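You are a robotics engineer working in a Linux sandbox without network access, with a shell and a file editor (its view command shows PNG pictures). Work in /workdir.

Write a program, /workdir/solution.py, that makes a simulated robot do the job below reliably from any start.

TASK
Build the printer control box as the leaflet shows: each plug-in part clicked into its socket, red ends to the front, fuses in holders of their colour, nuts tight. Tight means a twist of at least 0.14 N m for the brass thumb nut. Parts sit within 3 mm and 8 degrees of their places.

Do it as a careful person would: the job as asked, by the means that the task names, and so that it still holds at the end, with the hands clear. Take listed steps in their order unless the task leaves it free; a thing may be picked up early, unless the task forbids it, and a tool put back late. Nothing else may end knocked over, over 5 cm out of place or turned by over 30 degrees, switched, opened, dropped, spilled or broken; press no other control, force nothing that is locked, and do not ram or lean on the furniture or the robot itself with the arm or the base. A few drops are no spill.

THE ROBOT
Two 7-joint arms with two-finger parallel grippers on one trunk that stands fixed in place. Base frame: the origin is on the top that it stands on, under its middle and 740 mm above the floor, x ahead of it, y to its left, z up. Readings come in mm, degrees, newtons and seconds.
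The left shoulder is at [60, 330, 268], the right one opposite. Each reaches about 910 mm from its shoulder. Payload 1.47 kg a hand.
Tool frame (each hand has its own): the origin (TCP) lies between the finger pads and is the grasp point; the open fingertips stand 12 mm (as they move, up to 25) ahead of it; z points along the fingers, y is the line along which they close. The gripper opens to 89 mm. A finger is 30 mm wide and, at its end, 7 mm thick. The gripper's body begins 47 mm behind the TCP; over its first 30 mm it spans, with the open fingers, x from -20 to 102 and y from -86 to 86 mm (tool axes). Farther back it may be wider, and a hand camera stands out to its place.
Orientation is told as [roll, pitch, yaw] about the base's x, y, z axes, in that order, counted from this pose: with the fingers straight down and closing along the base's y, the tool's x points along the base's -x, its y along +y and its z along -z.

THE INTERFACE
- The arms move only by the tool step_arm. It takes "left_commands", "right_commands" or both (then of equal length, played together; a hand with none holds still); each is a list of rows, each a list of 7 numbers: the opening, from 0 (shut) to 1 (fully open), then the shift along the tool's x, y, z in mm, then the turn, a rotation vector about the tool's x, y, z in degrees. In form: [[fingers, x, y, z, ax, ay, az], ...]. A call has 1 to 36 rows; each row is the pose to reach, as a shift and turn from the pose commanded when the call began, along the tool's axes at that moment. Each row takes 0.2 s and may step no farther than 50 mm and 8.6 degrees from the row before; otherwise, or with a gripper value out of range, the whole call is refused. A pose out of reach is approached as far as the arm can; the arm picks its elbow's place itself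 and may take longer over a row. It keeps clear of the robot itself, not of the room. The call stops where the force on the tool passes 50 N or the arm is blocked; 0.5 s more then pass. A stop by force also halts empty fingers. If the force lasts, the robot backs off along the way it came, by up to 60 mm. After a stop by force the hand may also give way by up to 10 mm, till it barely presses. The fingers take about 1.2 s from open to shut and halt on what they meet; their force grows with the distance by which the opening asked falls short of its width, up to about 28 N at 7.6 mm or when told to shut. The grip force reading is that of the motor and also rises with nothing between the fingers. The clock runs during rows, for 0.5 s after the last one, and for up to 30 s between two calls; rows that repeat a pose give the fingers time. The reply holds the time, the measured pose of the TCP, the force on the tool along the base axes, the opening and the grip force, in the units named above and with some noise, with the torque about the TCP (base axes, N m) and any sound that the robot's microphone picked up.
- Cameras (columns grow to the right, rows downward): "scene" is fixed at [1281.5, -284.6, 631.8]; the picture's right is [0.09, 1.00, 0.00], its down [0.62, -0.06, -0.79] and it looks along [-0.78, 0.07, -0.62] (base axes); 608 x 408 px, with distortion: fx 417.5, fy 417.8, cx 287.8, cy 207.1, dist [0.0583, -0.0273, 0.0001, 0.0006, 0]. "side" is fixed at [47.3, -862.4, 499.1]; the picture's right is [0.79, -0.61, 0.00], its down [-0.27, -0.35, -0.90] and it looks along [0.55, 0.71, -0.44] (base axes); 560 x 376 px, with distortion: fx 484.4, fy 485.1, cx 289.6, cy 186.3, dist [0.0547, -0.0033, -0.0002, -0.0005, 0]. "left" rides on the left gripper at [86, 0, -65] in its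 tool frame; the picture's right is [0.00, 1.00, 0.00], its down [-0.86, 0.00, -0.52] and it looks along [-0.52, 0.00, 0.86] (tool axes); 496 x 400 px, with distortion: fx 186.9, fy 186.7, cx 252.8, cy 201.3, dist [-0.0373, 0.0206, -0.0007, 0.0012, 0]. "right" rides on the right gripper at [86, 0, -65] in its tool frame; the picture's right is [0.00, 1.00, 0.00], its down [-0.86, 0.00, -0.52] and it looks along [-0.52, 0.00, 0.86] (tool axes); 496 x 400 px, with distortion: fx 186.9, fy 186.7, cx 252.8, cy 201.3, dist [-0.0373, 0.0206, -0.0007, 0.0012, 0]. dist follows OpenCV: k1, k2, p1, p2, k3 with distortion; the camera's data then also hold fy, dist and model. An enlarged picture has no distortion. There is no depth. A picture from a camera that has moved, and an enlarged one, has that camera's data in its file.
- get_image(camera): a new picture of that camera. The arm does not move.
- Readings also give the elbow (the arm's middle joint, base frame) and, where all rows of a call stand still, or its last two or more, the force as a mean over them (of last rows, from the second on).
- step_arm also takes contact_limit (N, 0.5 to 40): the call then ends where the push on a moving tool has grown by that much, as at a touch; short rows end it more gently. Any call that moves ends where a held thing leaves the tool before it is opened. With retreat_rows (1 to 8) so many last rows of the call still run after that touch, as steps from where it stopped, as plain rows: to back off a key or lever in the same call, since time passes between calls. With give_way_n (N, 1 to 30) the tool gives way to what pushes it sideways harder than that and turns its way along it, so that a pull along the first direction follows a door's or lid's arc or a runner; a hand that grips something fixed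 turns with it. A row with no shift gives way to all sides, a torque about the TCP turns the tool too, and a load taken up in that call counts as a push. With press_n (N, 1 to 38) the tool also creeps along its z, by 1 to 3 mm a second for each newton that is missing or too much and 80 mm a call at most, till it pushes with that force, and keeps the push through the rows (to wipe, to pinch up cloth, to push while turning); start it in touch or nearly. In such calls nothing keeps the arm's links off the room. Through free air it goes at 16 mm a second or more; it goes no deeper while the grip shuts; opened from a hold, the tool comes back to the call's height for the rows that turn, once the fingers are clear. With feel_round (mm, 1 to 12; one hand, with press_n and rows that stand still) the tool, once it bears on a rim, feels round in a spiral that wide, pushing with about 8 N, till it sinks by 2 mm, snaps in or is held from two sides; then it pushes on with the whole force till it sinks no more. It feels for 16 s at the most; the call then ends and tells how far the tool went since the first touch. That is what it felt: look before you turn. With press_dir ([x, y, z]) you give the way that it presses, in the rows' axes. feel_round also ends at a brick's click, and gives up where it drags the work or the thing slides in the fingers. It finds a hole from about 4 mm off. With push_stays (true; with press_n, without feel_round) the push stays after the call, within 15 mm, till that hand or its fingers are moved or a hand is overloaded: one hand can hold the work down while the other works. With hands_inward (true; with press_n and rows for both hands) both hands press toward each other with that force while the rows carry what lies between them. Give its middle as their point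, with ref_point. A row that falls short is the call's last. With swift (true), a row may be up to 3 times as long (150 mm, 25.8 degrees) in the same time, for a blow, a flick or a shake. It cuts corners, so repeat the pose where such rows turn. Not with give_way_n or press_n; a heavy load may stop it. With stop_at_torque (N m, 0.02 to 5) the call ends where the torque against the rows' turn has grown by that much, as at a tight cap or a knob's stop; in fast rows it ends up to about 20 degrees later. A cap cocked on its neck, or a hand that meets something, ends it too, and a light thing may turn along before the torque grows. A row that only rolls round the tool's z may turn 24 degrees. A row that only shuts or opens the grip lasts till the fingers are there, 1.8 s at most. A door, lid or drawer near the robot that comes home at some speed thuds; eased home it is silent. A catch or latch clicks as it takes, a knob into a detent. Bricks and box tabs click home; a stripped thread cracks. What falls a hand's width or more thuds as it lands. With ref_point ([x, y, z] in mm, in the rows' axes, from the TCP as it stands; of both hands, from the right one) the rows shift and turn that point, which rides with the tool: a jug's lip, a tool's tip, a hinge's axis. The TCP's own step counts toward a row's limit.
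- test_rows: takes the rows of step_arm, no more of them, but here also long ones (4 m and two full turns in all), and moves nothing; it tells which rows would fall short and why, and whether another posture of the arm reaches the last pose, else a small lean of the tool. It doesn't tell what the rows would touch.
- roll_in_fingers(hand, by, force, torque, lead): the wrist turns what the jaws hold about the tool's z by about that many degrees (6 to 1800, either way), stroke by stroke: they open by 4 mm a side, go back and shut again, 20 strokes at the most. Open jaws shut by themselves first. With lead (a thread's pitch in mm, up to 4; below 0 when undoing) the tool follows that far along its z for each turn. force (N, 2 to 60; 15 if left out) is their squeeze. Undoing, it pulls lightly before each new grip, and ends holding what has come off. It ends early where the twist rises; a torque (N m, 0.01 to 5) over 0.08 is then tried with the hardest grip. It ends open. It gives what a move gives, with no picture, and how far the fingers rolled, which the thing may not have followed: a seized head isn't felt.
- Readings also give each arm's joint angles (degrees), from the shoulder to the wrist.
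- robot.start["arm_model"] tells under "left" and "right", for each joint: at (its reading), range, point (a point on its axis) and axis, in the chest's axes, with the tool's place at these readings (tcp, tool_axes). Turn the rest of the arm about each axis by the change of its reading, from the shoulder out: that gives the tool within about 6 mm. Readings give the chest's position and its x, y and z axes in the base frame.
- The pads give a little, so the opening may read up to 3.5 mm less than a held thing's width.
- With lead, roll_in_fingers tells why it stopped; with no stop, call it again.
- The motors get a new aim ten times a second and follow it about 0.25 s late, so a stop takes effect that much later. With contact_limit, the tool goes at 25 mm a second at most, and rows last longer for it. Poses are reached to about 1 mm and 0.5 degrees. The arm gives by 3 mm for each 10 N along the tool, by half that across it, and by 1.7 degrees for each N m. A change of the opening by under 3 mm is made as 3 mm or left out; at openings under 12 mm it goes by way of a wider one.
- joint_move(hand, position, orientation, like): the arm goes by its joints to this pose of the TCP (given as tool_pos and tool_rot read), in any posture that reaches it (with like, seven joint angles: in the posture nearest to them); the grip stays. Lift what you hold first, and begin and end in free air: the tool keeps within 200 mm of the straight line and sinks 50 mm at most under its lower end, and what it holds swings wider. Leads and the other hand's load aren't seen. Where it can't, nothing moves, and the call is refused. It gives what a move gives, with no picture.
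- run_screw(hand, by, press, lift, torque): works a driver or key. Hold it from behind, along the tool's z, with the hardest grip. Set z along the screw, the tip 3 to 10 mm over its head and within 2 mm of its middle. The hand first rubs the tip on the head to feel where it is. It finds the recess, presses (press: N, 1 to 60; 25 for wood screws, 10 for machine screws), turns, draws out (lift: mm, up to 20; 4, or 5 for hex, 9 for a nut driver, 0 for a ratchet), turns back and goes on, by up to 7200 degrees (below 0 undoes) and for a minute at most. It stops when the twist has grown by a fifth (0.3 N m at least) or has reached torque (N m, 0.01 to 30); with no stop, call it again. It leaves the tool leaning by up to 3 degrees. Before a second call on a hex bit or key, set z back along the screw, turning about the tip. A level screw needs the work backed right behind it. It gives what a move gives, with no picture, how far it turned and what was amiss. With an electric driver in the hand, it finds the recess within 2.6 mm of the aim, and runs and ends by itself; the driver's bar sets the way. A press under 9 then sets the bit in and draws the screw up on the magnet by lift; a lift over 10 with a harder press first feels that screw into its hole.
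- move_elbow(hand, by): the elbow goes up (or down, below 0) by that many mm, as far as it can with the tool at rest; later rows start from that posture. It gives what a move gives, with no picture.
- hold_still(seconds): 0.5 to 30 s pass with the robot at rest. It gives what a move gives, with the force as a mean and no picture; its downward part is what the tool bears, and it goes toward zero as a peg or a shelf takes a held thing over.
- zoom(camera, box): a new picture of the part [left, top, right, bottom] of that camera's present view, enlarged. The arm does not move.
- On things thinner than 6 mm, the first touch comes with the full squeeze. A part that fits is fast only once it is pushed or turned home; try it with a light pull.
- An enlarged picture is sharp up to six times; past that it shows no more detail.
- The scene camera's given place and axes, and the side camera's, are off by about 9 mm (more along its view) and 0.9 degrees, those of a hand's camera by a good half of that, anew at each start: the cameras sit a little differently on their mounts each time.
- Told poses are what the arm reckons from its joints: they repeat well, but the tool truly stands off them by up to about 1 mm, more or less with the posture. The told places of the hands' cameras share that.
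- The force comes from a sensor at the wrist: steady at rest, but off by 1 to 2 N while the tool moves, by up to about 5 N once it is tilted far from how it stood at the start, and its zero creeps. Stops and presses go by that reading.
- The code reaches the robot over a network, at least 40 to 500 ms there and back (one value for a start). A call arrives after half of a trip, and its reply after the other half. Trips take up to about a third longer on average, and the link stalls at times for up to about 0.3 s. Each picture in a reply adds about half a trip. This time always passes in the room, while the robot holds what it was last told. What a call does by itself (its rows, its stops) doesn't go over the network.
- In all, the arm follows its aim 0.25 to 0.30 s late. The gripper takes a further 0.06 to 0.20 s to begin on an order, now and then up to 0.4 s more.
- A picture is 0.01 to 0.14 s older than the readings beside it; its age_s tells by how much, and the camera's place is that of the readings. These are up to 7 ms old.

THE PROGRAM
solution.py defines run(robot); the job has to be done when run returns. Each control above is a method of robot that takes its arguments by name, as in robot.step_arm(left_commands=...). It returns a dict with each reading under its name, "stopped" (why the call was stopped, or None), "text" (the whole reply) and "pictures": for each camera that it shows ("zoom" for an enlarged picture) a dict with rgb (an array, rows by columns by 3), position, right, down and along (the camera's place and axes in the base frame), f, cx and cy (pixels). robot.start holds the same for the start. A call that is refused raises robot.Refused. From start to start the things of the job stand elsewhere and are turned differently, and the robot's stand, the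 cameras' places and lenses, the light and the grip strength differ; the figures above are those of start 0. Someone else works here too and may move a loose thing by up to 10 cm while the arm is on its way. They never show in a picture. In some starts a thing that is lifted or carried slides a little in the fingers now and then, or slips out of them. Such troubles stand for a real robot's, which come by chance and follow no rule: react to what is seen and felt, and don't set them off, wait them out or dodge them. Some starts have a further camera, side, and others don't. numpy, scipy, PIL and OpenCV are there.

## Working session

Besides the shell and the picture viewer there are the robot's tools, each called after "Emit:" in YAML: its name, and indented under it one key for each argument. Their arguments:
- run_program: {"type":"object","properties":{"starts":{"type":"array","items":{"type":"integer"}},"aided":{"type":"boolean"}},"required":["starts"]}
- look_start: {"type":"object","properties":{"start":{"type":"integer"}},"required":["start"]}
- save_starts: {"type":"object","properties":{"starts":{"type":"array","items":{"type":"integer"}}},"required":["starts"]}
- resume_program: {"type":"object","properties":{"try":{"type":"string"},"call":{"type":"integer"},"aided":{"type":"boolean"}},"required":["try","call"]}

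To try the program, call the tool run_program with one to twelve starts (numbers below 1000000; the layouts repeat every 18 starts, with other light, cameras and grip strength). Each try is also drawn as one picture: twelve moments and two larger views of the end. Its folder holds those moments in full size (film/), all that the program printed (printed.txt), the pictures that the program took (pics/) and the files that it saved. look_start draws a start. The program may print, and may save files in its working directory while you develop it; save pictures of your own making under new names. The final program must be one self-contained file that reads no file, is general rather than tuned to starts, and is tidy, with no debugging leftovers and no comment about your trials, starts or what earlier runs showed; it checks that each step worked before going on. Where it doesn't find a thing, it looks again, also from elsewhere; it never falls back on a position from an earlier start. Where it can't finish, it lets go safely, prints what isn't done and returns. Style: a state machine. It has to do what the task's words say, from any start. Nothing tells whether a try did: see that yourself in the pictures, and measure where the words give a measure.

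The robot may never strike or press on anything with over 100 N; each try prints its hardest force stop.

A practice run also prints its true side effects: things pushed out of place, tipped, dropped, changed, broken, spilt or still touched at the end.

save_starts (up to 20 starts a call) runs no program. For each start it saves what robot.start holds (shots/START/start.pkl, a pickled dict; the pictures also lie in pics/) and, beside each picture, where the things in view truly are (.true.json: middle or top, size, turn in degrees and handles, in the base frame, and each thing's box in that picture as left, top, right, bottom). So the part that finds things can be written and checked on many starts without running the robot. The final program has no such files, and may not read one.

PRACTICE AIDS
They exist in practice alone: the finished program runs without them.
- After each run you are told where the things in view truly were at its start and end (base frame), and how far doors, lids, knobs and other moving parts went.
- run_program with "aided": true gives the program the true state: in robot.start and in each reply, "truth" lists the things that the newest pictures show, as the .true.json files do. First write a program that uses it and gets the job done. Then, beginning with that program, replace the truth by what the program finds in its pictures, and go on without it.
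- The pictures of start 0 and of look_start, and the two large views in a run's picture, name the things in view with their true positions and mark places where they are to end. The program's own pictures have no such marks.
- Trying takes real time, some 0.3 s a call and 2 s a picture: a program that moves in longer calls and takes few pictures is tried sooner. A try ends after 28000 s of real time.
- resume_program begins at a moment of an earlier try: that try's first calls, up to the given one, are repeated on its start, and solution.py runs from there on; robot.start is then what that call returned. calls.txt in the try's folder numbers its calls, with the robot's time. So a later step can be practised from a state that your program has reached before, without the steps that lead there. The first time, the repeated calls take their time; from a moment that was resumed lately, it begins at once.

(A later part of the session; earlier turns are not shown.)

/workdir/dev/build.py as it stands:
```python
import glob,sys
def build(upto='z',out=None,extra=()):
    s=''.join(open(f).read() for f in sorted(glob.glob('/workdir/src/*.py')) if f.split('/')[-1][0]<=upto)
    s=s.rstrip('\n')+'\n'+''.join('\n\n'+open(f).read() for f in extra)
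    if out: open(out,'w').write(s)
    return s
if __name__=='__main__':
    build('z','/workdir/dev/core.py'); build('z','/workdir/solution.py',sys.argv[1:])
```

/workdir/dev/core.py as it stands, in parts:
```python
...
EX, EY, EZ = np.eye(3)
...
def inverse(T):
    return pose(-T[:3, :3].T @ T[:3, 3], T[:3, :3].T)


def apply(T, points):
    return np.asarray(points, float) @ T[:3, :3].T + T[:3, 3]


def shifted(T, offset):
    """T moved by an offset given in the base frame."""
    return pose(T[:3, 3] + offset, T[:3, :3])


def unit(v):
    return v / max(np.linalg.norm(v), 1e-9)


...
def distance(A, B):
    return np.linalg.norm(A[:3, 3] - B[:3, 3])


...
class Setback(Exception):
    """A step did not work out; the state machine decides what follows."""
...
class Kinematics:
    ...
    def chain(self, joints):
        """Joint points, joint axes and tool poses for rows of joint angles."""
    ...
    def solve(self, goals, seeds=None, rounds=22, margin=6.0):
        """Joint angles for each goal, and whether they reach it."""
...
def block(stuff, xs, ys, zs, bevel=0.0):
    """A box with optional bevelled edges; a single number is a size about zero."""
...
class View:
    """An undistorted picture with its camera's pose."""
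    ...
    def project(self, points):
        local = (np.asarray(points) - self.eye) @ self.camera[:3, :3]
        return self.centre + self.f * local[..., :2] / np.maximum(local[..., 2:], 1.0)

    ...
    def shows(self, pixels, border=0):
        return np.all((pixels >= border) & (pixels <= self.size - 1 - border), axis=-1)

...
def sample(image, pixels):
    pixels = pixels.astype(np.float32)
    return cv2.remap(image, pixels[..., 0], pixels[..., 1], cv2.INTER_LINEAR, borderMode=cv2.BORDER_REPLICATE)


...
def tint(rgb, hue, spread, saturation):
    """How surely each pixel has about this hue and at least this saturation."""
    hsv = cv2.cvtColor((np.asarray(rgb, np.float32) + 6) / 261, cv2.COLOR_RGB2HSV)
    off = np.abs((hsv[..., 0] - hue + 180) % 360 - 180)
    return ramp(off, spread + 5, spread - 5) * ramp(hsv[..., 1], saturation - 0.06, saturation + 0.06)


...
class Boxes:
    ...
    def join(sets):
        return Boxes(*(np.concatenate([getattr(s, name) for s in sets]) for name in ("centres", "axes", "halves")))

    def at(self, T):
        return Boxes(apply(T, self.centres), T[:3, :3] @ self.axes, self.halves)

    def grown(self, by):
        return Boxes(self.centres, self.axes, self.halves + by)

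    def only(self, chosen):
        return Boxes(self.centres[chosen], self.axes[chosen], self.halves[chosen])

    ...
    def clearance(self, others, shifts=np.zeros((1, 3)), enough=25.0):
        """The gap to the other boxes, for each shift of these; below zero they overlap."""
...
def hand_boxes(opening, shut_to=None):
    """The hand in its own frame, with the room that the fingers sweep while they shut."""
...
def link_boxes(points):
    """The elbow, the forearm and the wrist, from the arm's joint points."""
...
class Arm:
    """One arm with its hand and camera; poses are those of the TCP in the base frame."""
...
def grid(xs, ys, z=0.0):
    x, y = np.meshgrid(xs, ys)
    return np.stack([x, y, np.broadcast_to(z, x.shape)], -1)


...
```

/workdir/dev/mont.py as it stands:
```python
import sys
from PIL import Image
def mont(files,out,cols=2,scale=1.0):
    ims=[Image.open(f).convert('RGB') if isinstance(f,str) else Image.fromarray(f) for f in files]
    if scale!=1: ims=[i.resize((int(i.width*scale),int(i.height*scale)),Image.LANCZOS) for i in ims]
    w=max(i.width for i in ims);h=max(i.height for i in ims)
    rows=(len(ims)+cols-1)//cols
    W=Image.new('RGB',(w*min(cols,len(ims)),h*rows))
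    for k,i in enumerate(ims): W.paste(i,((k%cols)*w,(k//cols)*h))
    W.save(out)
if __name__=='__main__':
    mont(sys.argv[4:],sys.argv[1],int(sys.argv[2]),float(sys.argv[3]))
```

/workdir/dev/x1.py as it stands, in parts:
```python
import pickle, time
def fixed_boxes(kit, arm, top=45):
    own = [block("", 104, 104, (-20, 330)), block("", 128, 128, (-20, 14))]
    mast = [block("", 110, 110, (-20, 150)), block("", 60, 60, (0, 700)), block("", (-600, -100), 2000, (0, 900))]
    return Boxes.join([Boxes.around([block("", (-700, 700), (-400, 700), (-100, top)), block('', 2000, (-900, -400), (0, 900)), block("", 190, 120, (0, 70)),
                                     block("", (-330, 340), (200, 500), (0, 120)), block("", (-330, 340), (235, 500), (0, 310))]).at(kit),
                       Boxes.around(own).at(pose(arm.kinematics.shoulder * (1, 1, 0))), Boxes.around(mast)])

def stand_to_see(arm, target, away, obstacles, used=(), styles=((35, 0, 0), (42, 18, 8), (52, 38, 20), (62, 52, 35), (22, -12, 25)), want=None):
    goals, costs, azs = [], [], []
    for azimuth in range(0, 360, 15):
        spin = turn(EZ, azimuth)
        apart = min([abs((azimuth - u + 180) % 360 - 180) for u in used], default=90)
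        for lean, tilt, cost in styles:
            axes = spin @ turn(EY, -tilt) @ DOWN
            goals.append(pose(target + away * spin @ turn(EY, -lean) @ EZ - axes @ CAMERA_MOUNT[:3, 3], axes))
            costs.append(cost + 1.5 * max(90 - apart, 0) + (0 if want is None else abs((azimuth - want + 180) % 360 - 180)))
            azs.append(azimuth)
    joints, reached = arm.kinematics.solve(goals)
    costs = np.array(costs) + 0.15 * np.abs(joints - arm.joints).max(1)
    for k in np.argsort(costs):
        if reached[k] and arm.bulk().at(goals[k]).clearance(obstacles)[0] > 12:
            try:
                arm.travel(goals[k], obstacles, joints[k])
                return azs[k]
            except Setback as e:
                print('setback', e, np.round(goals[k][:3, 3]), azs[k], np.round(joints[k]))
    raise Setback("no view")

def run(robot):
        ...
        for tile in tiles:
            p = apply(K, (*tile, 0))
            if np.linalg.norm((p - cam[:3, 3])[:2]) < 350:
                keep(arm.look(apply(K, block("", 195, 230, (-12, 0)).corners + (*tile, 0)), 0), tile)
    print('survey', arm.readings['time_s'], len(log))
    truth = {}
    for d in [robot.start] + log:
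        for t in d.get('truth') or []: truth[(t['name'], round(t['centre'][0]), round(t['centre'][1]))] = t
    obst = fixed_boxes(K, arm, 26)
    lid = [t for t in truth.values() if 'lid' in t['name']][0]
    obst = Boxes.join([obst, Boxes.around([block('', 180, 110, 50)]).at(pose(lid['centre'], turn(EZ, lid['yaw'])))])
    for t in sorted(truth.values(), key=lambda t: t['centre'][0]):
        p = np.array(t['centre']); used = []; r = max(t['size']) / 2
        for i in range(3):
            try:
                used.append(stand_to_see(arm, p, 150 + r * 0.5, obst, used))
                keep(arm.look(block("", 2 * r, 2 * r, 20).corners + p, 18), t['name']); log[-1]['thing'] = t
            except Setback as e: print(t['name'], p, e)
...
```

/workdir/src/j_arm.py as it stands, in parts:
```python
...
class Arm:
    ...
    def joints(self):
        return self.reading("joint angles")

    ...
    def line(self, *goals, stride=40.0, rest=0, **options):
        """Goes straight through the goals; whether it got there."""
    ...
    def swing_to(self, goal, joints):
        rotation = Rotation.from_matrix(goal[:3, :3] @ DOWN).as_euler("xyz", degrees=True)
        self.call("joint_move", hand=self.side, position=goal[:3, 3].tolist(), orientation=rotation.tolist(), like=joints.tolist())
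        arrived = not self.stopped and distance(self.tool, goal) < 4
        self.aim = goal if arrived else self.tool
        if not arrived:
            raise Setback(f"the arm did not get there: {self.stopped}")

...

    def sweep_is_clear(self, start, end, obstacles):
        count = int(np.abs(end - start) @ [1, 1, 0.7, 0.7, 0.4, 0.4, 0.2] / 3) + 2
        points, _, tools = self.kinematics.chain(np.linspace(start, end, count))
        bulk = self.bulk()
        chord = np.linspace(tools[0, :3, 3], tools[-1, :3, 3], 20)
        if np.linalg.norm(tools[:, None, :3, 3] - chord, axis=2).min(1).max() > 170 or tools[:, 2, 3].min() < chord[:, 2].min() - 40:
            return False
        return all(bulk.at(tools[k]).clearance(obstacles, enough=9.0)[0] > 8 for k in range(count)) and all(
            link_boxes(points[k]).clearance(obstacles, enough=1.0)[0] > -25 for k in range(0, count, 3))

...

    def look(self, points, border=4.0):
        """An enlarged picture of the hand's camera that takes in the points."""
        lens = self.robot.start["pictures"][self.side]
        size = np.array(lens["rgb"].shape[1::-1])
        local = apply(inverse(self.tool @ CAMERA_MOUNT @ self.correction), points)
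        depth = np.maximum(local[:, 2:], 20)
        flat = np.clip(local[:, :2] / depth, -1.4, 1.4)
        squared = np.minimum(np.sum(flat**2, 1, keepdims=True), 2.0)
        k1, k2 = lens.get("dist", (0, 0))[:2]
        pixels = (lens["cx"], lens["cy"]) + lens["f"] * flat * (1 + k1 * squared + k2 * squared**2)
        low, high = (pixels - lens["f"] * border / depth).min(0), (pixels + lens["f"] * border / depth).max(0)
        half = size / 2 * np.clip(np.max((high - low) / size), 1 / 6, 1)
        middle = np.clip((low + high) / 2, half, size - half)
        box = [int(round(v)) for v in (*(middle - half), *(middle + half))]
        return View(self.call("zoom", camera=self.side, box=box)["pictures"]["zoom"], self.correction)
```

```bash
cd /workdir
cat > dev/r4.py <<'E'
from meas import *
exec(open('dev/x1.py').read())
class R:
    def __init__(s,st): s.start=st
for n in [110,111,112,113,115,117]:
    D=pickle.load(open(f'runs/009_start{n}/log.pkl','rb')); arm=Arm(R(D['start']),D['side']); ob=fixed_boxes(D['K'],arm)
    d=D['log'][-1]; pts,_,tools=arm.kinematics.chain(d['q'])
    print(n,len(D['log']),d['tag'],d['q'],d['tool'][:3,3],'hand',hand_boxes(89).at(tools[0]).clearance(ob),'links',np.array([link_boxes(pts[0]).clearance(ob.only([k]))[0] for k in range(len(ob.centres))]), D['C'][:3,3])
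print(arm.kinematics.limits.T)
E
python3 dev/r4.py; grep -h "^K" runs/009*/printed.txt; grep -h -v "no clear way\|no view" runs/009*/printed.txt | grep -i "setback " | head
```

```text
110 37 control box lid [ 36.5 -17.4   0.9 154.4   0.6  43.3  21.9] [320.1 131.  118.5] hand [24.81] links [ 25.    25.    25.    25.    25.    25.    25.    25.    25.   -26.19] [2.04 1.14 4.31]
111 37 stepper driver [  4.7 -19.   -0.2 157.5  11.8  78.   13.1] [ 213.  -271.5  116.8] hand [25.] links [ 25.    25.    25.    25.    25.    25.    25.    25.    25.   -28.02] [-5.66 -0.73 -0.33]
112 35 stepper driver [ -3.8 -18.9  -1.9 158.4  23.6  72.8  26.1] [ 249.3 -261.3  115.4] hand [25.] links [ 25.    25.    25.    25.    25.    25.    25.    25.    25.   -28.59] [-1.65  0.12  1.07]
113 38 control box lid [ 43.2 -18.6   2.3 154.5   1.3  44.2  59.4] [288.3  97.6 123.3] hand [25.] links [ 25.    25.    25.    25.    25.    25.    25.    25.    25.   -24.94] [ 3.21 -0.22  4.51]
115 38 stepper driver [ 43.9 -19.4   4.1 162.7  -5.6  47.5 156.8] [ 239.2 -158.4   77.5] hand [9.61] links [ 25.    25.    25.    25.    25.    23.26  25.    25.    25.   -26.92] [ 2.95 -4.81 -5.13]
117 34 terminal block [-27.1 -16.6  -1.4 162.   24.4  82.4  17.7] [ 203.7 -296.7  116.4] hand [4.04] links [ 25.    25.    25.    25.    25.    25.    25.    25.    25.   -25.81] [-3.26  0.75 -1.15]
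[[-175. -116. -175.   -3. -175.  -95. -175.]
 [ 175.  118.  175.  181.  175.  178.  175.]]
K [516.1 287.2   3. ] -168.62 [2.  1.1 4.3] [-0.44  0.5  -0.4 ] 0.63 cpu 0.3 t 25.3
K [ 564.3 -190.9   11. ] -0.21 [-5.7 -0.7 -0.3] [-0.5 -0.1  0.3] 0.69 cpu 0.4 t 23.1
K [ 545.8 -230.5   10.9] -4.4 [-1.6  0.1  1.1] [-0.26  0.12 -0.21] 0.67 cpu 0.3 t 23.7
K [512.5 182.    7.9] 177.04 [ 3.2 -0.2  4.5] [ 0.07  0.68 -0.16] 0.68 cpu 0.4 t 20.6
K [ 515.  -302.1    7.7] -13.6 [ 3.  -4.8 -5.1] [ 0.29 -0.58  0.31] 0.64 cpu 0.4 t 22.7
K [ 549.8 -217.7   10. ] -4.62 [-3.3  0.7 -1.1] [ 0.09 -0.52  0.01] 0.69 cpu 0.4 t 20.9
K [479.2 100.9   6.4] 169.84 [-0.8  2.5  5.7] [-0.36  0.5   0.27] 0.69 cpu 0.4 t 22.2
K [527.7 216.4   3.6] -176.68 [-0.   2.2 -0.7] [-0.09 -0.21  0.65] 0.7 cpu 0.3 t 20.6
K [526.2 285.8  10. ] -169.67 [-2.  -7.   0.5] [ 0.18  0.5  -0.1 ] 0.68 cpu 0.4 t 20.3
```

```bash
cd /workdir && python3 - <<'E'
s=open('src/j_arm.py').read()
a=s.index("    def sweep_is_clear"); b=s.index("    def look(")
s=s[:a]+'''    def raised(self, T, level):
        """T lifted to a level, and drawn toward the middle of the arm's reach."""
        outward = (T[:3, 3] - self.kinematics.shoulder) * (1, 1, 0)
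        drift = np.interp(np.linalg.norm(outward), (200, 300, 620, 800), (0.5, 0, 0, -0.6))
        return shifted(T, max(level - T[2, 3], 0) * (EZ + drift * unit(outward)))

    def sweep_is_clear(self, start, end, obstacles, margin):
        count = int(np.abs(end - start) @ [1, 1, 0.7, 0.7, 0.4, 0.4, 0.2] / 3) + 2
        points, _, tools = self.kinematics.chain(np.linspace(start, end, count))
        chord = np.linspace(tools[0, :3, 3], tools[-1, :3, 3], 20)
        if np.linalg.norm(tools[:, None, :3, 3] - chord, axis=2).min(1).max() > 170 or tools[:, 2, 3].min() < chord[:, 2].min() - 40:
            return False
        bulk = self.bulk()
        return all(bulk.at(tools[k]).clearance(obstacles, enough=margin + 1)[0] > margin for k in range(-1, count - 1)) and all(
            link_boxes(points[k]).clearance(obstacles, enough=1.0)[0] > -25 for k in range(2, count - 1, 3))

    def route(self, start, start_joints, goal, joints, obstacles, margin):
        """The lowest pair of poses over start and goal between which the arm swings freely."""
        low, high = sorted((start[2, 3], goal[2, 3]))
        for level in [low + rise for rise in (0, 30, 70) if low + rise < high] + [high + rise for rise in (0, 25, 50, 90, 150)]:
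            ends = [self.raised(T, level) for T in (start, goal)]
            postures, reached = self.kinematics.solve(ends, np.array([start_joints, joints]), margin=1.0)
            if reached.all() and self.sweep_is_clear(*postures, obstacles, margin):
                return (*ends, postures[1], goal)
        return None

    def travel(self, goal, obstacles, joints=None):
        """Rises as far as needed, swings over into the elbow-up posture and comes down on the goal."""
        if joints is None:
            (joints,), (reached,) = self.kinematics.solve(goal)
            if not reached:
                raise Setback("the pose is out of reach")
        halfway = np.array([0, 0, 0, 115, 0, 65, 0]) + (self.joints + joints) / 2 * [1, 0, 0, 0, 0, 0, 1]
        via = self.kinematics.chain(halfway)[2][0]
        stops = [(self.aim, self.joints), (via, halfway), (goal, joints)]
        for margin, path in ((10, stops[::2]), (10, stops), (2, stops[::2]), (2, stops), (-8, stops)):
            legs = [self.route(*a, *b, obstacles, margin) for a, b in zip(path, path[1:])]
            if all(legs):
                break
        else:
            raise Setback("there is no clear way")
        for over_start, over_end, posture, end in legs:
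            if distance(over_start, self.aim) > 1 and not self.line(over_start):
                raise Setback(f"the arm could not rise: {self.stopped}")
            self.swing_to(over_end, posture)
            if distance(over_end, end) > 1 and not self.line(end):
                raise Setback(f"the arm could not come down: {self.stopped}")

'''+s[b:]
open('src/j_arm.py','w').write(s)
s=open('dev/x1.py').read()
s=s.replace(", block('', 2000, (-900, -400), (0, 900))","").replace(', block("", (-600, -100), 2000, (0, 900))','')
s=s.replace("import pickle, time\n","import pickle, time\n_f=open('log.txt','w')\ndef print(*a): _f.write(' '.join(map(str,a))+'\\n'); _f.flush()\n")
s=s.replace("                print('setback', e, np.round(goals[k][:3, 3]), azs[k], np.round(joints[k]))\n","                print('setback', e, np.round(goals[k][:3, 3]), azs[k], np.round(joints[k])); fails += 1\n                if fails > 3: break\n").replace("    goals, costs, azs = [], [], []\n","    goals, costs, azs, fails = [], [], [], 0\n")
# extra: fan / guard / nuts by crude colour peaks
s=s.replace("    obst = fixed_boxes(K, arm, 26)\n",'''    P = apply(K, grid(np.arange(0, 480, 2.), np.arange(-210, 200, 2.), 4.))
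    vs = [View(d, C) for d in log if d['tag'] != 'box']
    seen = np.array([v.shows(v.project(P)) for v in vs])
    Y = np.sum(seen * [tint(sample(v.rgb, v.project(P)), 48, 12, 0.45) for v in vs], 0) / np.maximum(seen.sum(0), 1)
    Y = cv2.GaussianBlur(Y, (0, 0), 6)
    for i in range(3):
        k = np.unravel_index(np.argmax(Y), Y.shape); Y[np.linalg.norm(P - P[k], axis=2) < 38] = 0
        big = apply(inverse(K), P[k])[0] > 150
        truth[i] = dict(name='guard' if big else 'nut', centre=list(P[k]), size=[60 if big else 22] * 3)
    obst = fixed_boxes(K, arm, 26)
''')
open('dev/x1.py','w').write(s)
E
python3 dev/build.py dev/x1.py && cat > dev/r5.py <<'E'
from meas import *
ims=[]
for n in [120,121,125]:
    D=pickle.load(open(f'runs/009_start{n}/log.pkl','rb'))
    for d in sorted([d for d in D['log'] if 'thing' in d],key=lambda d:d['tag']):
        if any(k in d['tag'] for k in ['grommet','wifi','fuse','relay']):
            v=View(d,D['C']); m=v.project(d['thing']['centre']).astype(int); ims.append(np.pad(v.rgb,((120,120),(120,120),(0,0)))[m[1]:m[1]+240,m[0]:m[0]+240])
mont(ims,'/tmp/m.png',9,0.85)
E
python3 dev/r5.py
```

```text
(no output)
```

View /tmp/m.png

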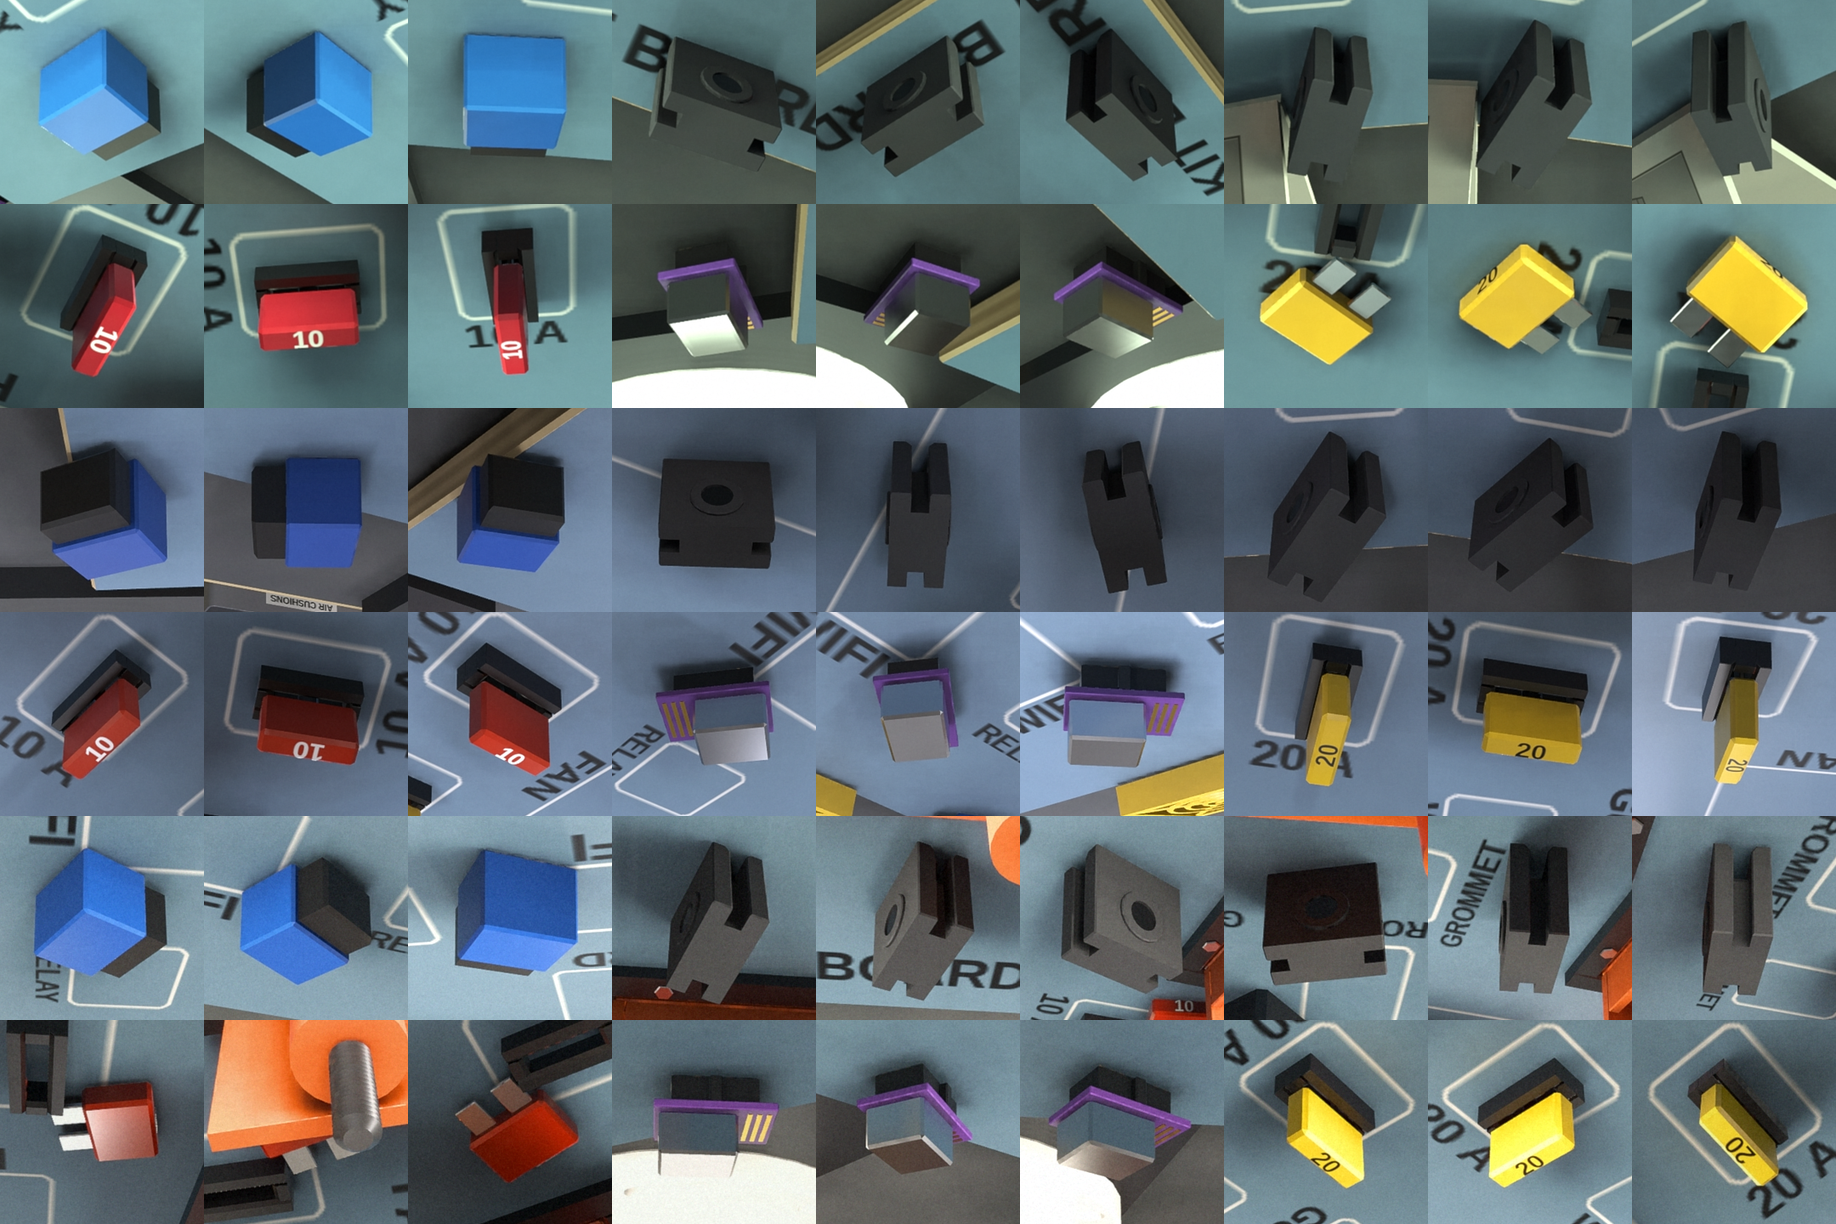

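Emit:
run_program:
  starts: [109,110,114,115,117,122,123]
  aided: true

```text
start 109: the program ran to its end; ended at 232 s after 198 calls; force stops 0; side effects: none; picture: runs/010_start109/film.png
truly, at the start (base frame, mm): green mainboard middle [346.0, -116.0, 25.0], turned -9.0 degrees; cable grommet middle [500.0, -79.0, 17.0], turned 46.0 degrees; cable grommet middle [478.0, -157.0, 17.0], turned -45.0 degrees; control box lid middle [790.0, -185.0, 27.0], turned -9.0 degrees; stepper driver middle [206.0, -291.0, 13.0], turned 141.0 degrees; stepper driver middle [176.0, -181.0, 13.0], turned -94.0 degrees; stepper driver middle [129.0, -215.0, 1.0], turned 81.0 degrees; stepper driver middle [346.0, -217.0, 17.0], turned -9.0 degrees; stepper driver middle [408.0, -234.0, 13.0], turned -31.0 degrees; terminal block middle [204.0, -96.0, 12.0], turned -16.0 degrees; terminal block middle [414.0, -340.0, 12.0], turned -105.0 degrees; terminal block middle [339.0, -316.0, 12.0], turned 163.0 degrees; red fuse middle [577.0, -340.0, 8.0], turned 42.0 degrees; yellow fuse middle [705.0, -344.0, 16.0], turned -9.0 degrees; wifi module middle [856.0, -474.0, 2.0], turned 56.0 degrees; blue relay middle [808.0, -411.0, 13.0], turned -71.0 degrees
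truly, at the end (base frame, mm): green mainboard middle [346.0, -116.0, 25.0], turned -9.0 degrees; cable grommet middle [500.0, -79.0, 17.0], turned 46.0 degrees; cable grommet middle [478.0, -157.0, 17.0], turned -45.0 degrees; control box lid middle [790.0, -185.0, 27.0], turned -9.0 degrees; stepper driver middle [206.0, -291.0, 13.0], turned 141.0 degrees; stepper driver middle [176.0, -181.0, 13.0], turned -94.0 degrees; stepper driver middle [129.0, -215.0, 1.0], turned 81.0 degrees; stepper driver middle [346.0, -217.0, 17.0], turned -9.0 degrees; stepper driver middle [408.0, -234.0, 13.0], turned -31.0 degrees; terminal block middle [204.0, -96.0, 12.0], turned -16.0 degrees; terminal block middle [414.0, -340.0, 12.0], turned -105.0 degrees; terminal block middle [339.0, -316.0, 12.0], turned 163.0 degrees; red fuse middle [577.0, -340.0, 8.0], turned 42.0 degrees; yellow fuse middle [705.0, -344.0, 16.0], turned -9.0 degrees; wifi module middle [856.0, -474.0, 2.0], turned 56.0 degrees; blue relay middle [808.0, -411.0, 13.0], turned -71.0 degrees

start 110: the program ran to its end; ended at 305 s after 206 calls; force stops 0; side effects: none; picture: runs/010_start110/film.png
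truly, at the start (base frame, mm): green mainboard middle [737.0, 224.0, 22.0], turned -169.0 degrees; cable grommet middle [606.0, 214.0, 14.0], turned 3.0 degrees; cable grommet middle [614.0, 120.0, -3.0], turned -8.0 degrees; control box lid middle [295.0, 138.0, 24.0], turned -169.0 degrees; stepper driver middle [888.0, 353.0, 5.0], turned 16.0 degrees; stepper driver middle [739.0, 323.0, 10.0], turned 126.0 degrees; stepper driver middle [717.0, 438.0, 10.0], turned 42.0 degrees; stepper driver middle [687.0, 336.0, 10.0], turned -117.0 degrees; stepper driver middle [570.0, 380.0, 10.0], turned 86.0 degrees; terminal block middle [848.0, 452.0, 9.0], turned -174.0 degrees; terminal block middle [649.0, 428.0, 9.0], turned 68.0 degrees; terminal block middle [504.0, 380.0, 9.0], turned 144.0 degrees; red fuse middle [371.0, 326.0, 13.0], turned -169.0 degrees; yellow fuse middle [322.0, 316.0, 13.0], turned -169.0 degrees; wifi module middle [177.0, 346.0, 11.0], turned 123.0 degrees; blue relay middle [183.0, 209.0, 10.0], turned -142.0 degrees
truly, at the end (base frame, mm): green mainboard middle [737.0, 224.0, 22.0], turned -169.0 degrees; cable grommet middle [606.0, 214.0, 14.0], turned 3.0 degrees; cable grommet middle [614.0, 120.0, -3.0], turned -8.0 degrees; control box lid middle [295.0, 138.0, 24.0], turned -169.0 degrees; stepper driver middle [888.0, 353.0, 5.0], turned 16.0 degrees; stepper driver middle [739.0, 323.0, 10.0], turned 126.0 degrees; stepper driver middle [717.0, 438.0, 10.0], turned 42.0 degrees; stepper driver middle [687.0, 336.0, 10.0], turned -117.0 degrees; stepper driver middle [570.0, 380.0, 10.0], turned 86.0 degrees; terminal block middle [848.0, 452.0, 9.0], turned -174.0 degrees; terminal block middle [649.0, 428.0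, 9.0], turned 68.0 degrees; terminal block middle [504.0, 380.0, 9.0], turned 144.0 degrees; red fuse middle [371.0, 326.0, 13.0], turned -169.0 degrees; yellow fuse middle [322.0, 316.0, 13.0], turned -169.0 degrees; wifi module middle [177.0, 346.0, 11.0], turned 123.0 degrees; blue relay middle [183.0, 209.0, 10.0], turned -142.0 degrees

start 114: the program ran to its end; ended at 253 s after 200 calls; force stops 0; side effects: none; picture: runs/010_start114/film.png
truly, at the start (base frame, mm): green mainboard middle [352.0, -162.0, 28.0], turned -12.0 degrees; cable grommet middle [483.0, -174.0, 20.0], turned -12.0 degrees; cable grommet middle [543.0, -221.0, 20.0], turned -49.0 degrees; control box lid middle [879.0, -217.0, 29.0], turned 59.0 degrees; stepper driver middle [226.0, -346.0, 16.0], turned 59.0 degrees; stepper driver middle [258.0, -165.0, 16.0], turned 174.0 degrees; stepper driver middle [300.0, -230.0, 16.0], turned -84.0 degrees; stepper driver middle [353.0, -284.0, 16.0], turned -55.0 degrees; stepper driver middle [428.0, -374.0, 16.0], turned -152.0 degrees; terminal block middle [233.0, -248.0, 15.0], turned -98.0 degrees; terminal block middle [344.0, -367.0, 15.0], turned 91.0 degrees; terminal block middle [493.0, -377.0, 15.0], turned -11.0 degrees; red fuse middle [650.0, -399.0, 19.0], turned -12.0 degrees; yellow fuse middle [704.0, -385.0, 11.0], turned 68.0 degrees; wifi module middle [718.0, -505.0, 4.0], turned 99.0 degrees; blue relay middle [856.0, -437.0, 16.0], turned 65.0 degrees
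truly, at the end (base frame, mm): green mainboard middle [352.0, -162.0, 28.0], turned -12.0 degrees; cable grommet middle [483.0, -174.0, 20.0], turned -12.0 degrees; cable grommet middle [543.0, -221.0, 20.0], turned -49.0 degrees; control box lid middle [879.0, -217.0, 29.0], turned 59.0 degrees; stepper driver middle [226.0, -346.0, 16.0], turned 59.0 degrees; stepper driver middle [258.0, -165.0, 16.0], turned 174.0 degrees; stepper driver middle [300.0, -230.0, 16.0], turned -84.0 degrees; stepper driver middle [353.0, -284.0, 16.0], turned -55.0 degrees; stepper driver middle [428.0, -374.0, 16.0], turned -152.0 degrees; terminal block middle [233.0, -248.0, 15.0], turned -98.0 degrees; terminal block middle [344.0, -367.0, 15.0], turned 91.0 degrees; terminal block middle [493.0, -377.0, 15.0], turned -11.0 degrees; red fuse middle [650.0, -399.0, 19.0], turned -12.0 degrees; yellow fuse middle [704.0, -385.0, 11.0], turned 68.0 degrees; wifi module middle [718.0, -505.0, 4.0], turned 99.0 degrees; blue relay middle [856.0, -437.0, 16.0], turned 65.0 degrees

start 115: the program ran to its end; ended at 271 s after 207 calls; force stops 0; side effects: none; picture: runs/010_start115/film.png
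truly, at the start (base frame, mm): green mainboard middle [340.0, -152.0, 27.0], turned -13.0 degrees; cable grommet middle [465.0, -149.0, 19.0], turned 178.0 degrees; cable grommet middle [586.0, -151.0, 19.0], turned -133.0 degrees; control box lid middle [854.0, -263.0, 29.0], turned -99.0 degrees; stepper driver middle [244.0, -380.0, 8.0], turned -104.0 degrees; stepper driver middle [129.0, -250.0, 6.0], turned 143.0 degrees; stepper driver middle [236.0, -170.0, 15.0], turned -42.0 degrees; stepper driver middle [365.0, -313.0, 15.0], turned -108.0 degrees; stepper driver middle [405.0, -266.0, 15.0], turned 78.0 degrees; terminal block middle [207.0, -299.0, 14.0], turned 178.0 degrees; terminal block middle [480.0, -416.0, 14.0], turned 170.0 degrees; terminal block middle [378.0, -345.0, 14.0], turned 163.0 degrees; red fuse middle [640.0, -416.0, 11.0], turned -170.0 degrees; yellow fuse middle [679.0, -408.0, 18.0], turned -13.0 degrees; wifi module middle [714.0, -498.0, 8.0], turned -65.0 degrees; blue relay middle [833.0, -492.0, 15.0], turned -56.0 degrees
truly, at the end (base frame, mm): green mainboard middle [340.0, -152.0, 27.0], turned -13.0 degrees; cable grommet middle [465.0, -149.0, 19.0], turned 178.0 degrees; cable grommet middle [586.0, -151.0, 19.0], turned -133.0 degrees; control box lid middle [854.0, -263.0, 29.0], turned -99.0 degrees; stepper driver middle [244.0, -380.0, 8.0], turned -104.0 degrees; stepper driver middle [129.0, -250.0, 6.0], turned 143.0 degrees; stepper driver middle [236.0, -170.0, 15.0], turned -42.0 degrees; stepper driver middle [365.0, -313.0, 15.0], turned -108.0 degrees; stepper driver middle [405.0, -266.0, 15.0], turned 78.0 degrees; terminal block middle [207.0, -299.0, 14.0], turned 178.0 degrees; terminal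 block middle [480.0, -416.0, 14.0], turned 170.0 degrees; terminal block middle [378.0, -345.0, 14.0], turned 163.0 degrees; red fuse middle [640.0, -416.0, 11.0], turned -170.0 degrees; yellow fuse middle [679.0, -408.0, 18.0], turned -13.0 degrees; wifi module middle [714.0, -498.0, 8.0], turned -65.0 degrees; blue relay middle [833.0, -492.0, 15.0], turned -56.0 degrees

start 117: the program ran to its end; ended at 249 s after 208 calls; force stops 0; side effects: none; picture: runs/010_start117/film.png
truly, at the start (base frame, mm): green mainboard middle [353.0, -97.0, 29.0], turned -4.0 degrees; cable grommet middle [496.0, -132.0, 21.0], turned 21.0 degrees; cable grommet middle [708.0, -148.0, 21.0], turned 13.0 degrees; control box lid middle [878.0, -68.0, 25.0], turned -5.0 degrees; stepper driver middle [217.0, -207.0, 17.0], turned 15.0 degrees; stepper driver middle [250.0, -147.0, 17.0], turned -16.0 degrees; stepper driver middle [251.0, -336.0, 5.0], turned 2.0 degrees; stepper driver middle [390.0, -230.0, 17.0], turned -68.0 degrees; stepper driver middle [427.0, -255.0, 17.0], turned 113.0 degrees; terminal block middle [187.0, -268.0, 16.0], turned -44.0 degrees; terminal block middle [381.0, -368.0, 4.0], turned -111.0 degrees; terminal block middle [439.0, -301.0, 16.0], turned -124.0 degrees; red fuse middle [679.0, -293.0, 20.0], turned -4.0 degrees; yellow fuse middle [729.0, -297.0, 20.0], turned -4.0 degrees; wifi module middle [835.0, -390.0, 7.0], turned 8.0 degrees; blue relay middle [873.0, -396.0, 5.0], turned 60.0 degrees
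truly, at the end (base frame, mm): green mainboard middle [353.0, -97.0, 29.0], turned -4.0 degrees; cable grommet middle [496.0, -132.0, 21.0], turned 21.0 degrees; cable grommet middle [708.0, -148.0, 21.0], turned 13.0 degrees; control box lid middle [878.0, -68.0, 25.0], turned -5.0 degrees; stepper driver middle [217.0, -207.0, 17.0], turned 15.0 degrees; stepper driver middle [250.0, -147.0, 17.0], turned -16.0 degrees; stepper driver middle [251.0, -336.0, 5.0], turned 2.0 degrees; stepper driver middle [292.0, -215.0, 17.0], turned -58.0 degrees; stepper driver middle [427.0, -255.0, 17.0], turned 113.0 degrees; terminal block middle [187.0, -268.0, 16.0], turned -44.0 degrees; terminal block middle [381.0, -368.0, 4.0], turned -111.0 degrees; terminal block middle [439.0, -301.0, 16.0], turned -124.0 degrees; red fuse middle [679.0, -293.0, 20.0], turned -4.0 degrees; yellow fuse middle [729.0, -297.0, 20.0], turned -4.0 degrees; wifi module middle [835.0, -390.0, 7.0], turned 8.0 degrees; blue relay middle [873.0, -396.0, 5.0], turned 60.0 degrees

start 122: the program ran to its end; ended at 247 s after 185 calls; force stops 0; side effects: none; picture: runs/010_start122/film.png
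truly, at the start (base frame, mm): green mainboard middle [312.0, -92.0, 27.0], turned -6.0 degrees; cable grommet middle [620.0, -49.0, 2.0], turned 91.0 degrees; cable grommet middle [497.0, -125.0, 19.0], turned 105.0 degrees; control box lid middle [760.0, -141.0, 29.0], turned -6.0 degrees; stepper driver middle [222.0, -254.0, 15.0], turned 84.0 degrees; stepper driver middle [271.0, -306.0, 15.0], turned 154.0 degrees; stepper driver middle [183.0, -94.0, 15.0], turned 18.0 degrees; stepper driver middle [317.0, -193.0, 19.0], turned -6.0 degrees; stepper driver middle [335.0, -251.0, 15.0], turned -101.0 degrees; terminal block middle [254.0, -201.0, 14.0], turned 132.0 degrees; terminal block middle [341.0, -310.0, 14.0], turned -122.0 degrees; terminal block middle [392.0, -233.0, 14.0], turned -83.0 degrees; red fuse middle [654.0, -302.0, 10.0], turned 77.0 degrees; yellow fuse middle [681.0, -304.0, 18.0], turned -6.0 degrees; wifi module middle [727.0, -361.0, 16.0], turned -166.0 degrees; blue relay middle [831.0, -330.0, 15.0], turned -38.0 degrees
truly, at the end (base frame, mm): green mainboard middle [312.0, -92.0, 27.0], turned -6.0 degrees; cable grommet middle [620.0, -49.0, 2.0], turned 91.0 degrees; cable grommet middle [497.0, -125.0, 19.0], turned 105.0 degrees; control box lid middle [760.0, -141.0, 29.0], turned -6.0 degrees; stepper driver middle [222.0, -254.0, 15.0], turned 84.0 degrees; stepper driver middle [271.0, -306.0, 15.0], turned 154.0 degrees; stepper driver middle [183.0, -94.0, 15.0], turned 18.0 degrees; stepper driver middle [317.0, -193.0, 19.0], turned -6.0 degrees; stepper driver middle [335.0, -251.0, 15.0], turned -101.0 degrees; terminal block middle [254.0, -201.0, 14.0], turned 132.0 degrees; terminal block middle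 [341.0, -310.0, 14.0], turned -122.0 degrees; terminal block middle [392.0, -233.0, 14.0], turned -83.0 degrees; red fuse middle [654.0, -302.0, 10.0], turned 77.0 degrees; yellow fuse middle [681.0, -304.0, 18.0], turned -6.0 degrees; wifi module middle [727.0, -361.0, 16.0], turned -166.0 degrees; blue relay middle [831.0, -330.0, 15.0], turned -38.0 degrees

start 123: the program ran to its end; ended at 223 s after 197 calls; force stops 0; side effects: none; picture: runs/010_start123/film.png
truly, at the start (base frame, mm): green mainboard middle [334.0, -116.0, 27.0], turned -8.0 degrees; cable grommet middle [672.0, -103.0, 19.0], turned -48.0 degrees; cable grommet middle [452.0, -150.0, 19.0], turned -103.0 degrees; control box lid middle [879.0, -168.0, 24.0], turned -92.0 degrees; stepper driver middle [175.0, -288.0, 16.0], turned 37.0 degrees; stepper driver middle [173.0, -138.0, 16.0], turned 41.0 degrees; stepper driver middle [239.0, -359.0, 4.0], turned 118.0 degrees; stepper driver middle [419.0, -326.0, 16.0], turned -152.0 degrees; stepper driver middle [381.0, -224.0, 19.0], turned -8.0 degrees; terminal block middle [292.0, -254.0, 14.0], turned -83.0 degrees; terminal block middle [301.0, -346.0, 14.0], turned -177.0 degrees; terminal block middle [362.0, -292.0, 19.0], turned -8.0 degrees; red fuse middle [647.0, -333.0, 18.0], turned -8.0 degrees; yellow fuse middle [696.0, -340.0, 18.0], turned -8.0 degrees; wifi module middle [822.0, -387.0, 17.0], turned -24.0 degrees; blue relay middle [785.0, -439.0, 4.0], turned 39.0 degrees
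truly, at the end (base frame, mm): green mainboard middle [334.0, -116.0, 27.0], turned -8.0 degrees; cable grommet middle [672.0, -103.0, 19.0], turned -48.0 degrees; cable grommet middle [452.0, -150.0, 19.0], turned -103.0 degrees; control box lid middle [879.0, -168.0, 24.0], turned -92.0 degrees; stepper driver middle [175.0, -288.0, 16.0], turned 37.0 degrees; stepper driver middle [173.0, -138.0, 16.0], turned 41.0 degrees; stepper driver middle [239.0, -359.0, 4.0], turned 118.0 degrees; stepper driver middle [419.0, -326.0, 16.0], turned -152.0 degrees; stepper driver middle [381.0, -224.0, 19.0], turned -8.0 degrees; terminal block middle [292.0, -254.0, 14.0], turned -83.0 degrees; terminal block middle [301.0, -346.0, 14.0], turned -177.0 degrees; terminal block middle [362.0, -292.0, 19.0], turned -8.0 degrees; red fuse middle [647.0, -333.0, 18.0], turned -8.0 degrees; yellow fuse middle [696.0, -340.0, 18.0], turned -8.0 degrees; wifi module middle [822.0, -387.0, 17.0], turned -24.0 degrees; blue relay middle [785.0, -439.0, 4.0], turned 39.0 degrees
```

```bash
cd /workdir; cat runs/010*/log.txt | cut -c1-170 | grep -v "^idle\|^survey"| head -40; cat > dev/data.py <<'E'
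from meas import *
import time
RUNS=['009_start120','009_start121','009_start125']+[f'010_start{n}' for n in (109,110,114,115,117,122,123)]
def load(r):
    D=pickle.load(open(f'/workdir/runs/{r}/log.pkl','rb'))
    for d in D['log']:
        d['view']=View(d,D['C']); d['view'].screens=hand_boxes(89).at(d['tool']).grown(2)
    return D
E
cat > dev/r6.py <<'E'
from data import *
ims=[]
for r in RUNS:
    D=load(r); K=D['K']
    G=grid(np.arange(-500,500,1.5),np.arange(300,-240,-1.5)); on=(G[...,0]>-370)&(G[...,0]<380)&(G[...,1]>-130)&(G[...,1]<170); G[...,2]=np.where(on,0,-12); P=apply(K,G)
    F=[];cb=[];ct=[]
    for d in D['log']:
        if isinstance(d['tag'],tuple):
            v=d['view']; px=v.project(P); s=v.shows(px)&(np.abs(G[...,:2]-d['tag'])<(125,150)).all(-1); f=sample(v.rgb,px).astype('f4'); f[~s]=np.nan; F.append(f)
            if (s&on).sum()>500: cb.append(np.median(f[s&on],0))
            if (s&~on).sum()>500: ct.append(np.median(f[s&~on],0))
    cb=np.array(cb);ct=np.array(ct); ch=lambda c:np.log(c[:,[0,2]]/c[:,1:2])
    print(r,len(F),'board',np.median(cb,0),ch(cb).std(0),cb[:,1].std().round(),'table',np.median(ct,0),ch(ct).std(0),'ratio',np.median(cb,0)/np.median(ct,0))
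    ims.append(np.nan_to_num(np.nanmedian(F,0)).astype('uint8'))
mont(ims[:9],'/tmp/m.png',3,0.95)
E
python3 -W ignore dev/r6.py
```

```text
K [ 532.3 -251.     6.1] -8.95 [-4.2  1.2  1.3] [-0.12 -0.77  0.32] 0.68 cpu 0.5 t 21.7
t 231.6 cpu 4.78825812
K [516.1 287.4   3.4] -168.54 [2.  1.6 4. ] [-0.39  0.5  -0.49] 0.64 cpu 0.4 t 22.4
cable grommet [614. 120.  -3.] no view
cable grommet [614. 120.  -3.] no view
cable grommet [614. 120.  -3.] no view
t 304.8 cpu 4.897708397
K [ 531.4 -307.4    8.4] -11.52 [-3.9  0.5 -3.8] [ 0.29  0.14 -0.3 ] 0.61 cpu 0.4 t 22.1
t 252.3 cpu 4.599240602
K [ 514.9 -302.     8.1] -13.35 [ 3.  -4.9 -5.4] [ 0.23 -0.56  0.05] 0.63 cpu 0.4 t 23.4
t 270.4 cpu 4.60980612
K [ 549.9 -217.7   10.3] -4.79 [-3.1  0.4 -1.3] [ 0.01 -0.59  0.14] 0.69 cpu 0.5 t 20.5
t 248.9 cpu 4.562867823
K [ 503.9 -219.1    7.1] -6.44 [ 4.3 -2.2  6.1] [0.58 0.46 0.01] 0.74 cpu 0.4 t 23.2
cable grommet [620. -49.   2.] no view
cable grommet [620. -49.   2.] no view
cable grommet [620. -49.   2.] no view
t 246.8 cpu 4.402422906
K [ 523.3 -250.     7.4] -7.19 [-1.3 -2.9 -1.2] [ 0.07  0.72 -0.21] 0.55 cpu 0.5 t 20.6
t 223.1 cpu 4.608060823
009_start120 29 board [114. 144. 144.] [0.12 0.18] 14.0 table [81. 92. 84.] [0.02 0.02] ratio [1.41 1.57 1.71]
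009_start121 24 board [118.5 130.5 152. ] [0.11 0.22] 14.0 table [91.5 92.  96.5] [0.01 0.02] ratio [1.3  1.42 1.58]
009_start125 24 board [144.5 156.  164. ] [0.12 0.14] 19.0 table [115.5 115.  108.5] [0.01 0.  ] ratio [1.25 1.36 1.51]
010_start109 35 board [126. 134. 157.] [0.09 0.2 ] 16.0 table [83. 81. 85.] [0.01 0.01] ratio [1.52 1.65 1.85]
010_start110 35 board [101. 110. 120.] [0.17 0.29] 13.0 table [71. 69. 66.] [0.01 0.01] ratio [1.42 1.59 1.82]
010_start114 35 board [ 90. 107. 109.] [0.17 0.35] 16.0 table [69. 70. 66.] [0.01 0.01] ratio [1.3  1.53 1.65]
010_start115 35 board [104. 121. 150.] [0.12 0.25] 17.0 table [79. 82. 92.] [0.01 0.01] ratio [1.32 1.48 1.63]
010_start117 35 board [ 85. 103. 113.] [0.19 0.35] 16.0 table [54. 58. 59.] [0.03 0.02] ratio [1.57 1.78 1.92]
010_start122 35 board [133. 154. 164.] [0.11 0.17] 20.0 table [89. 94. 95.] [0.01 0.  ] ratio [1.49 1.64 1.73]
010_start123 35 board [ 83.  98. 112.] [0.16 0.19] 17.0 table [65. 67. 71.] [0.01 0.01] ratio [1.28 1.46 1.58]
```

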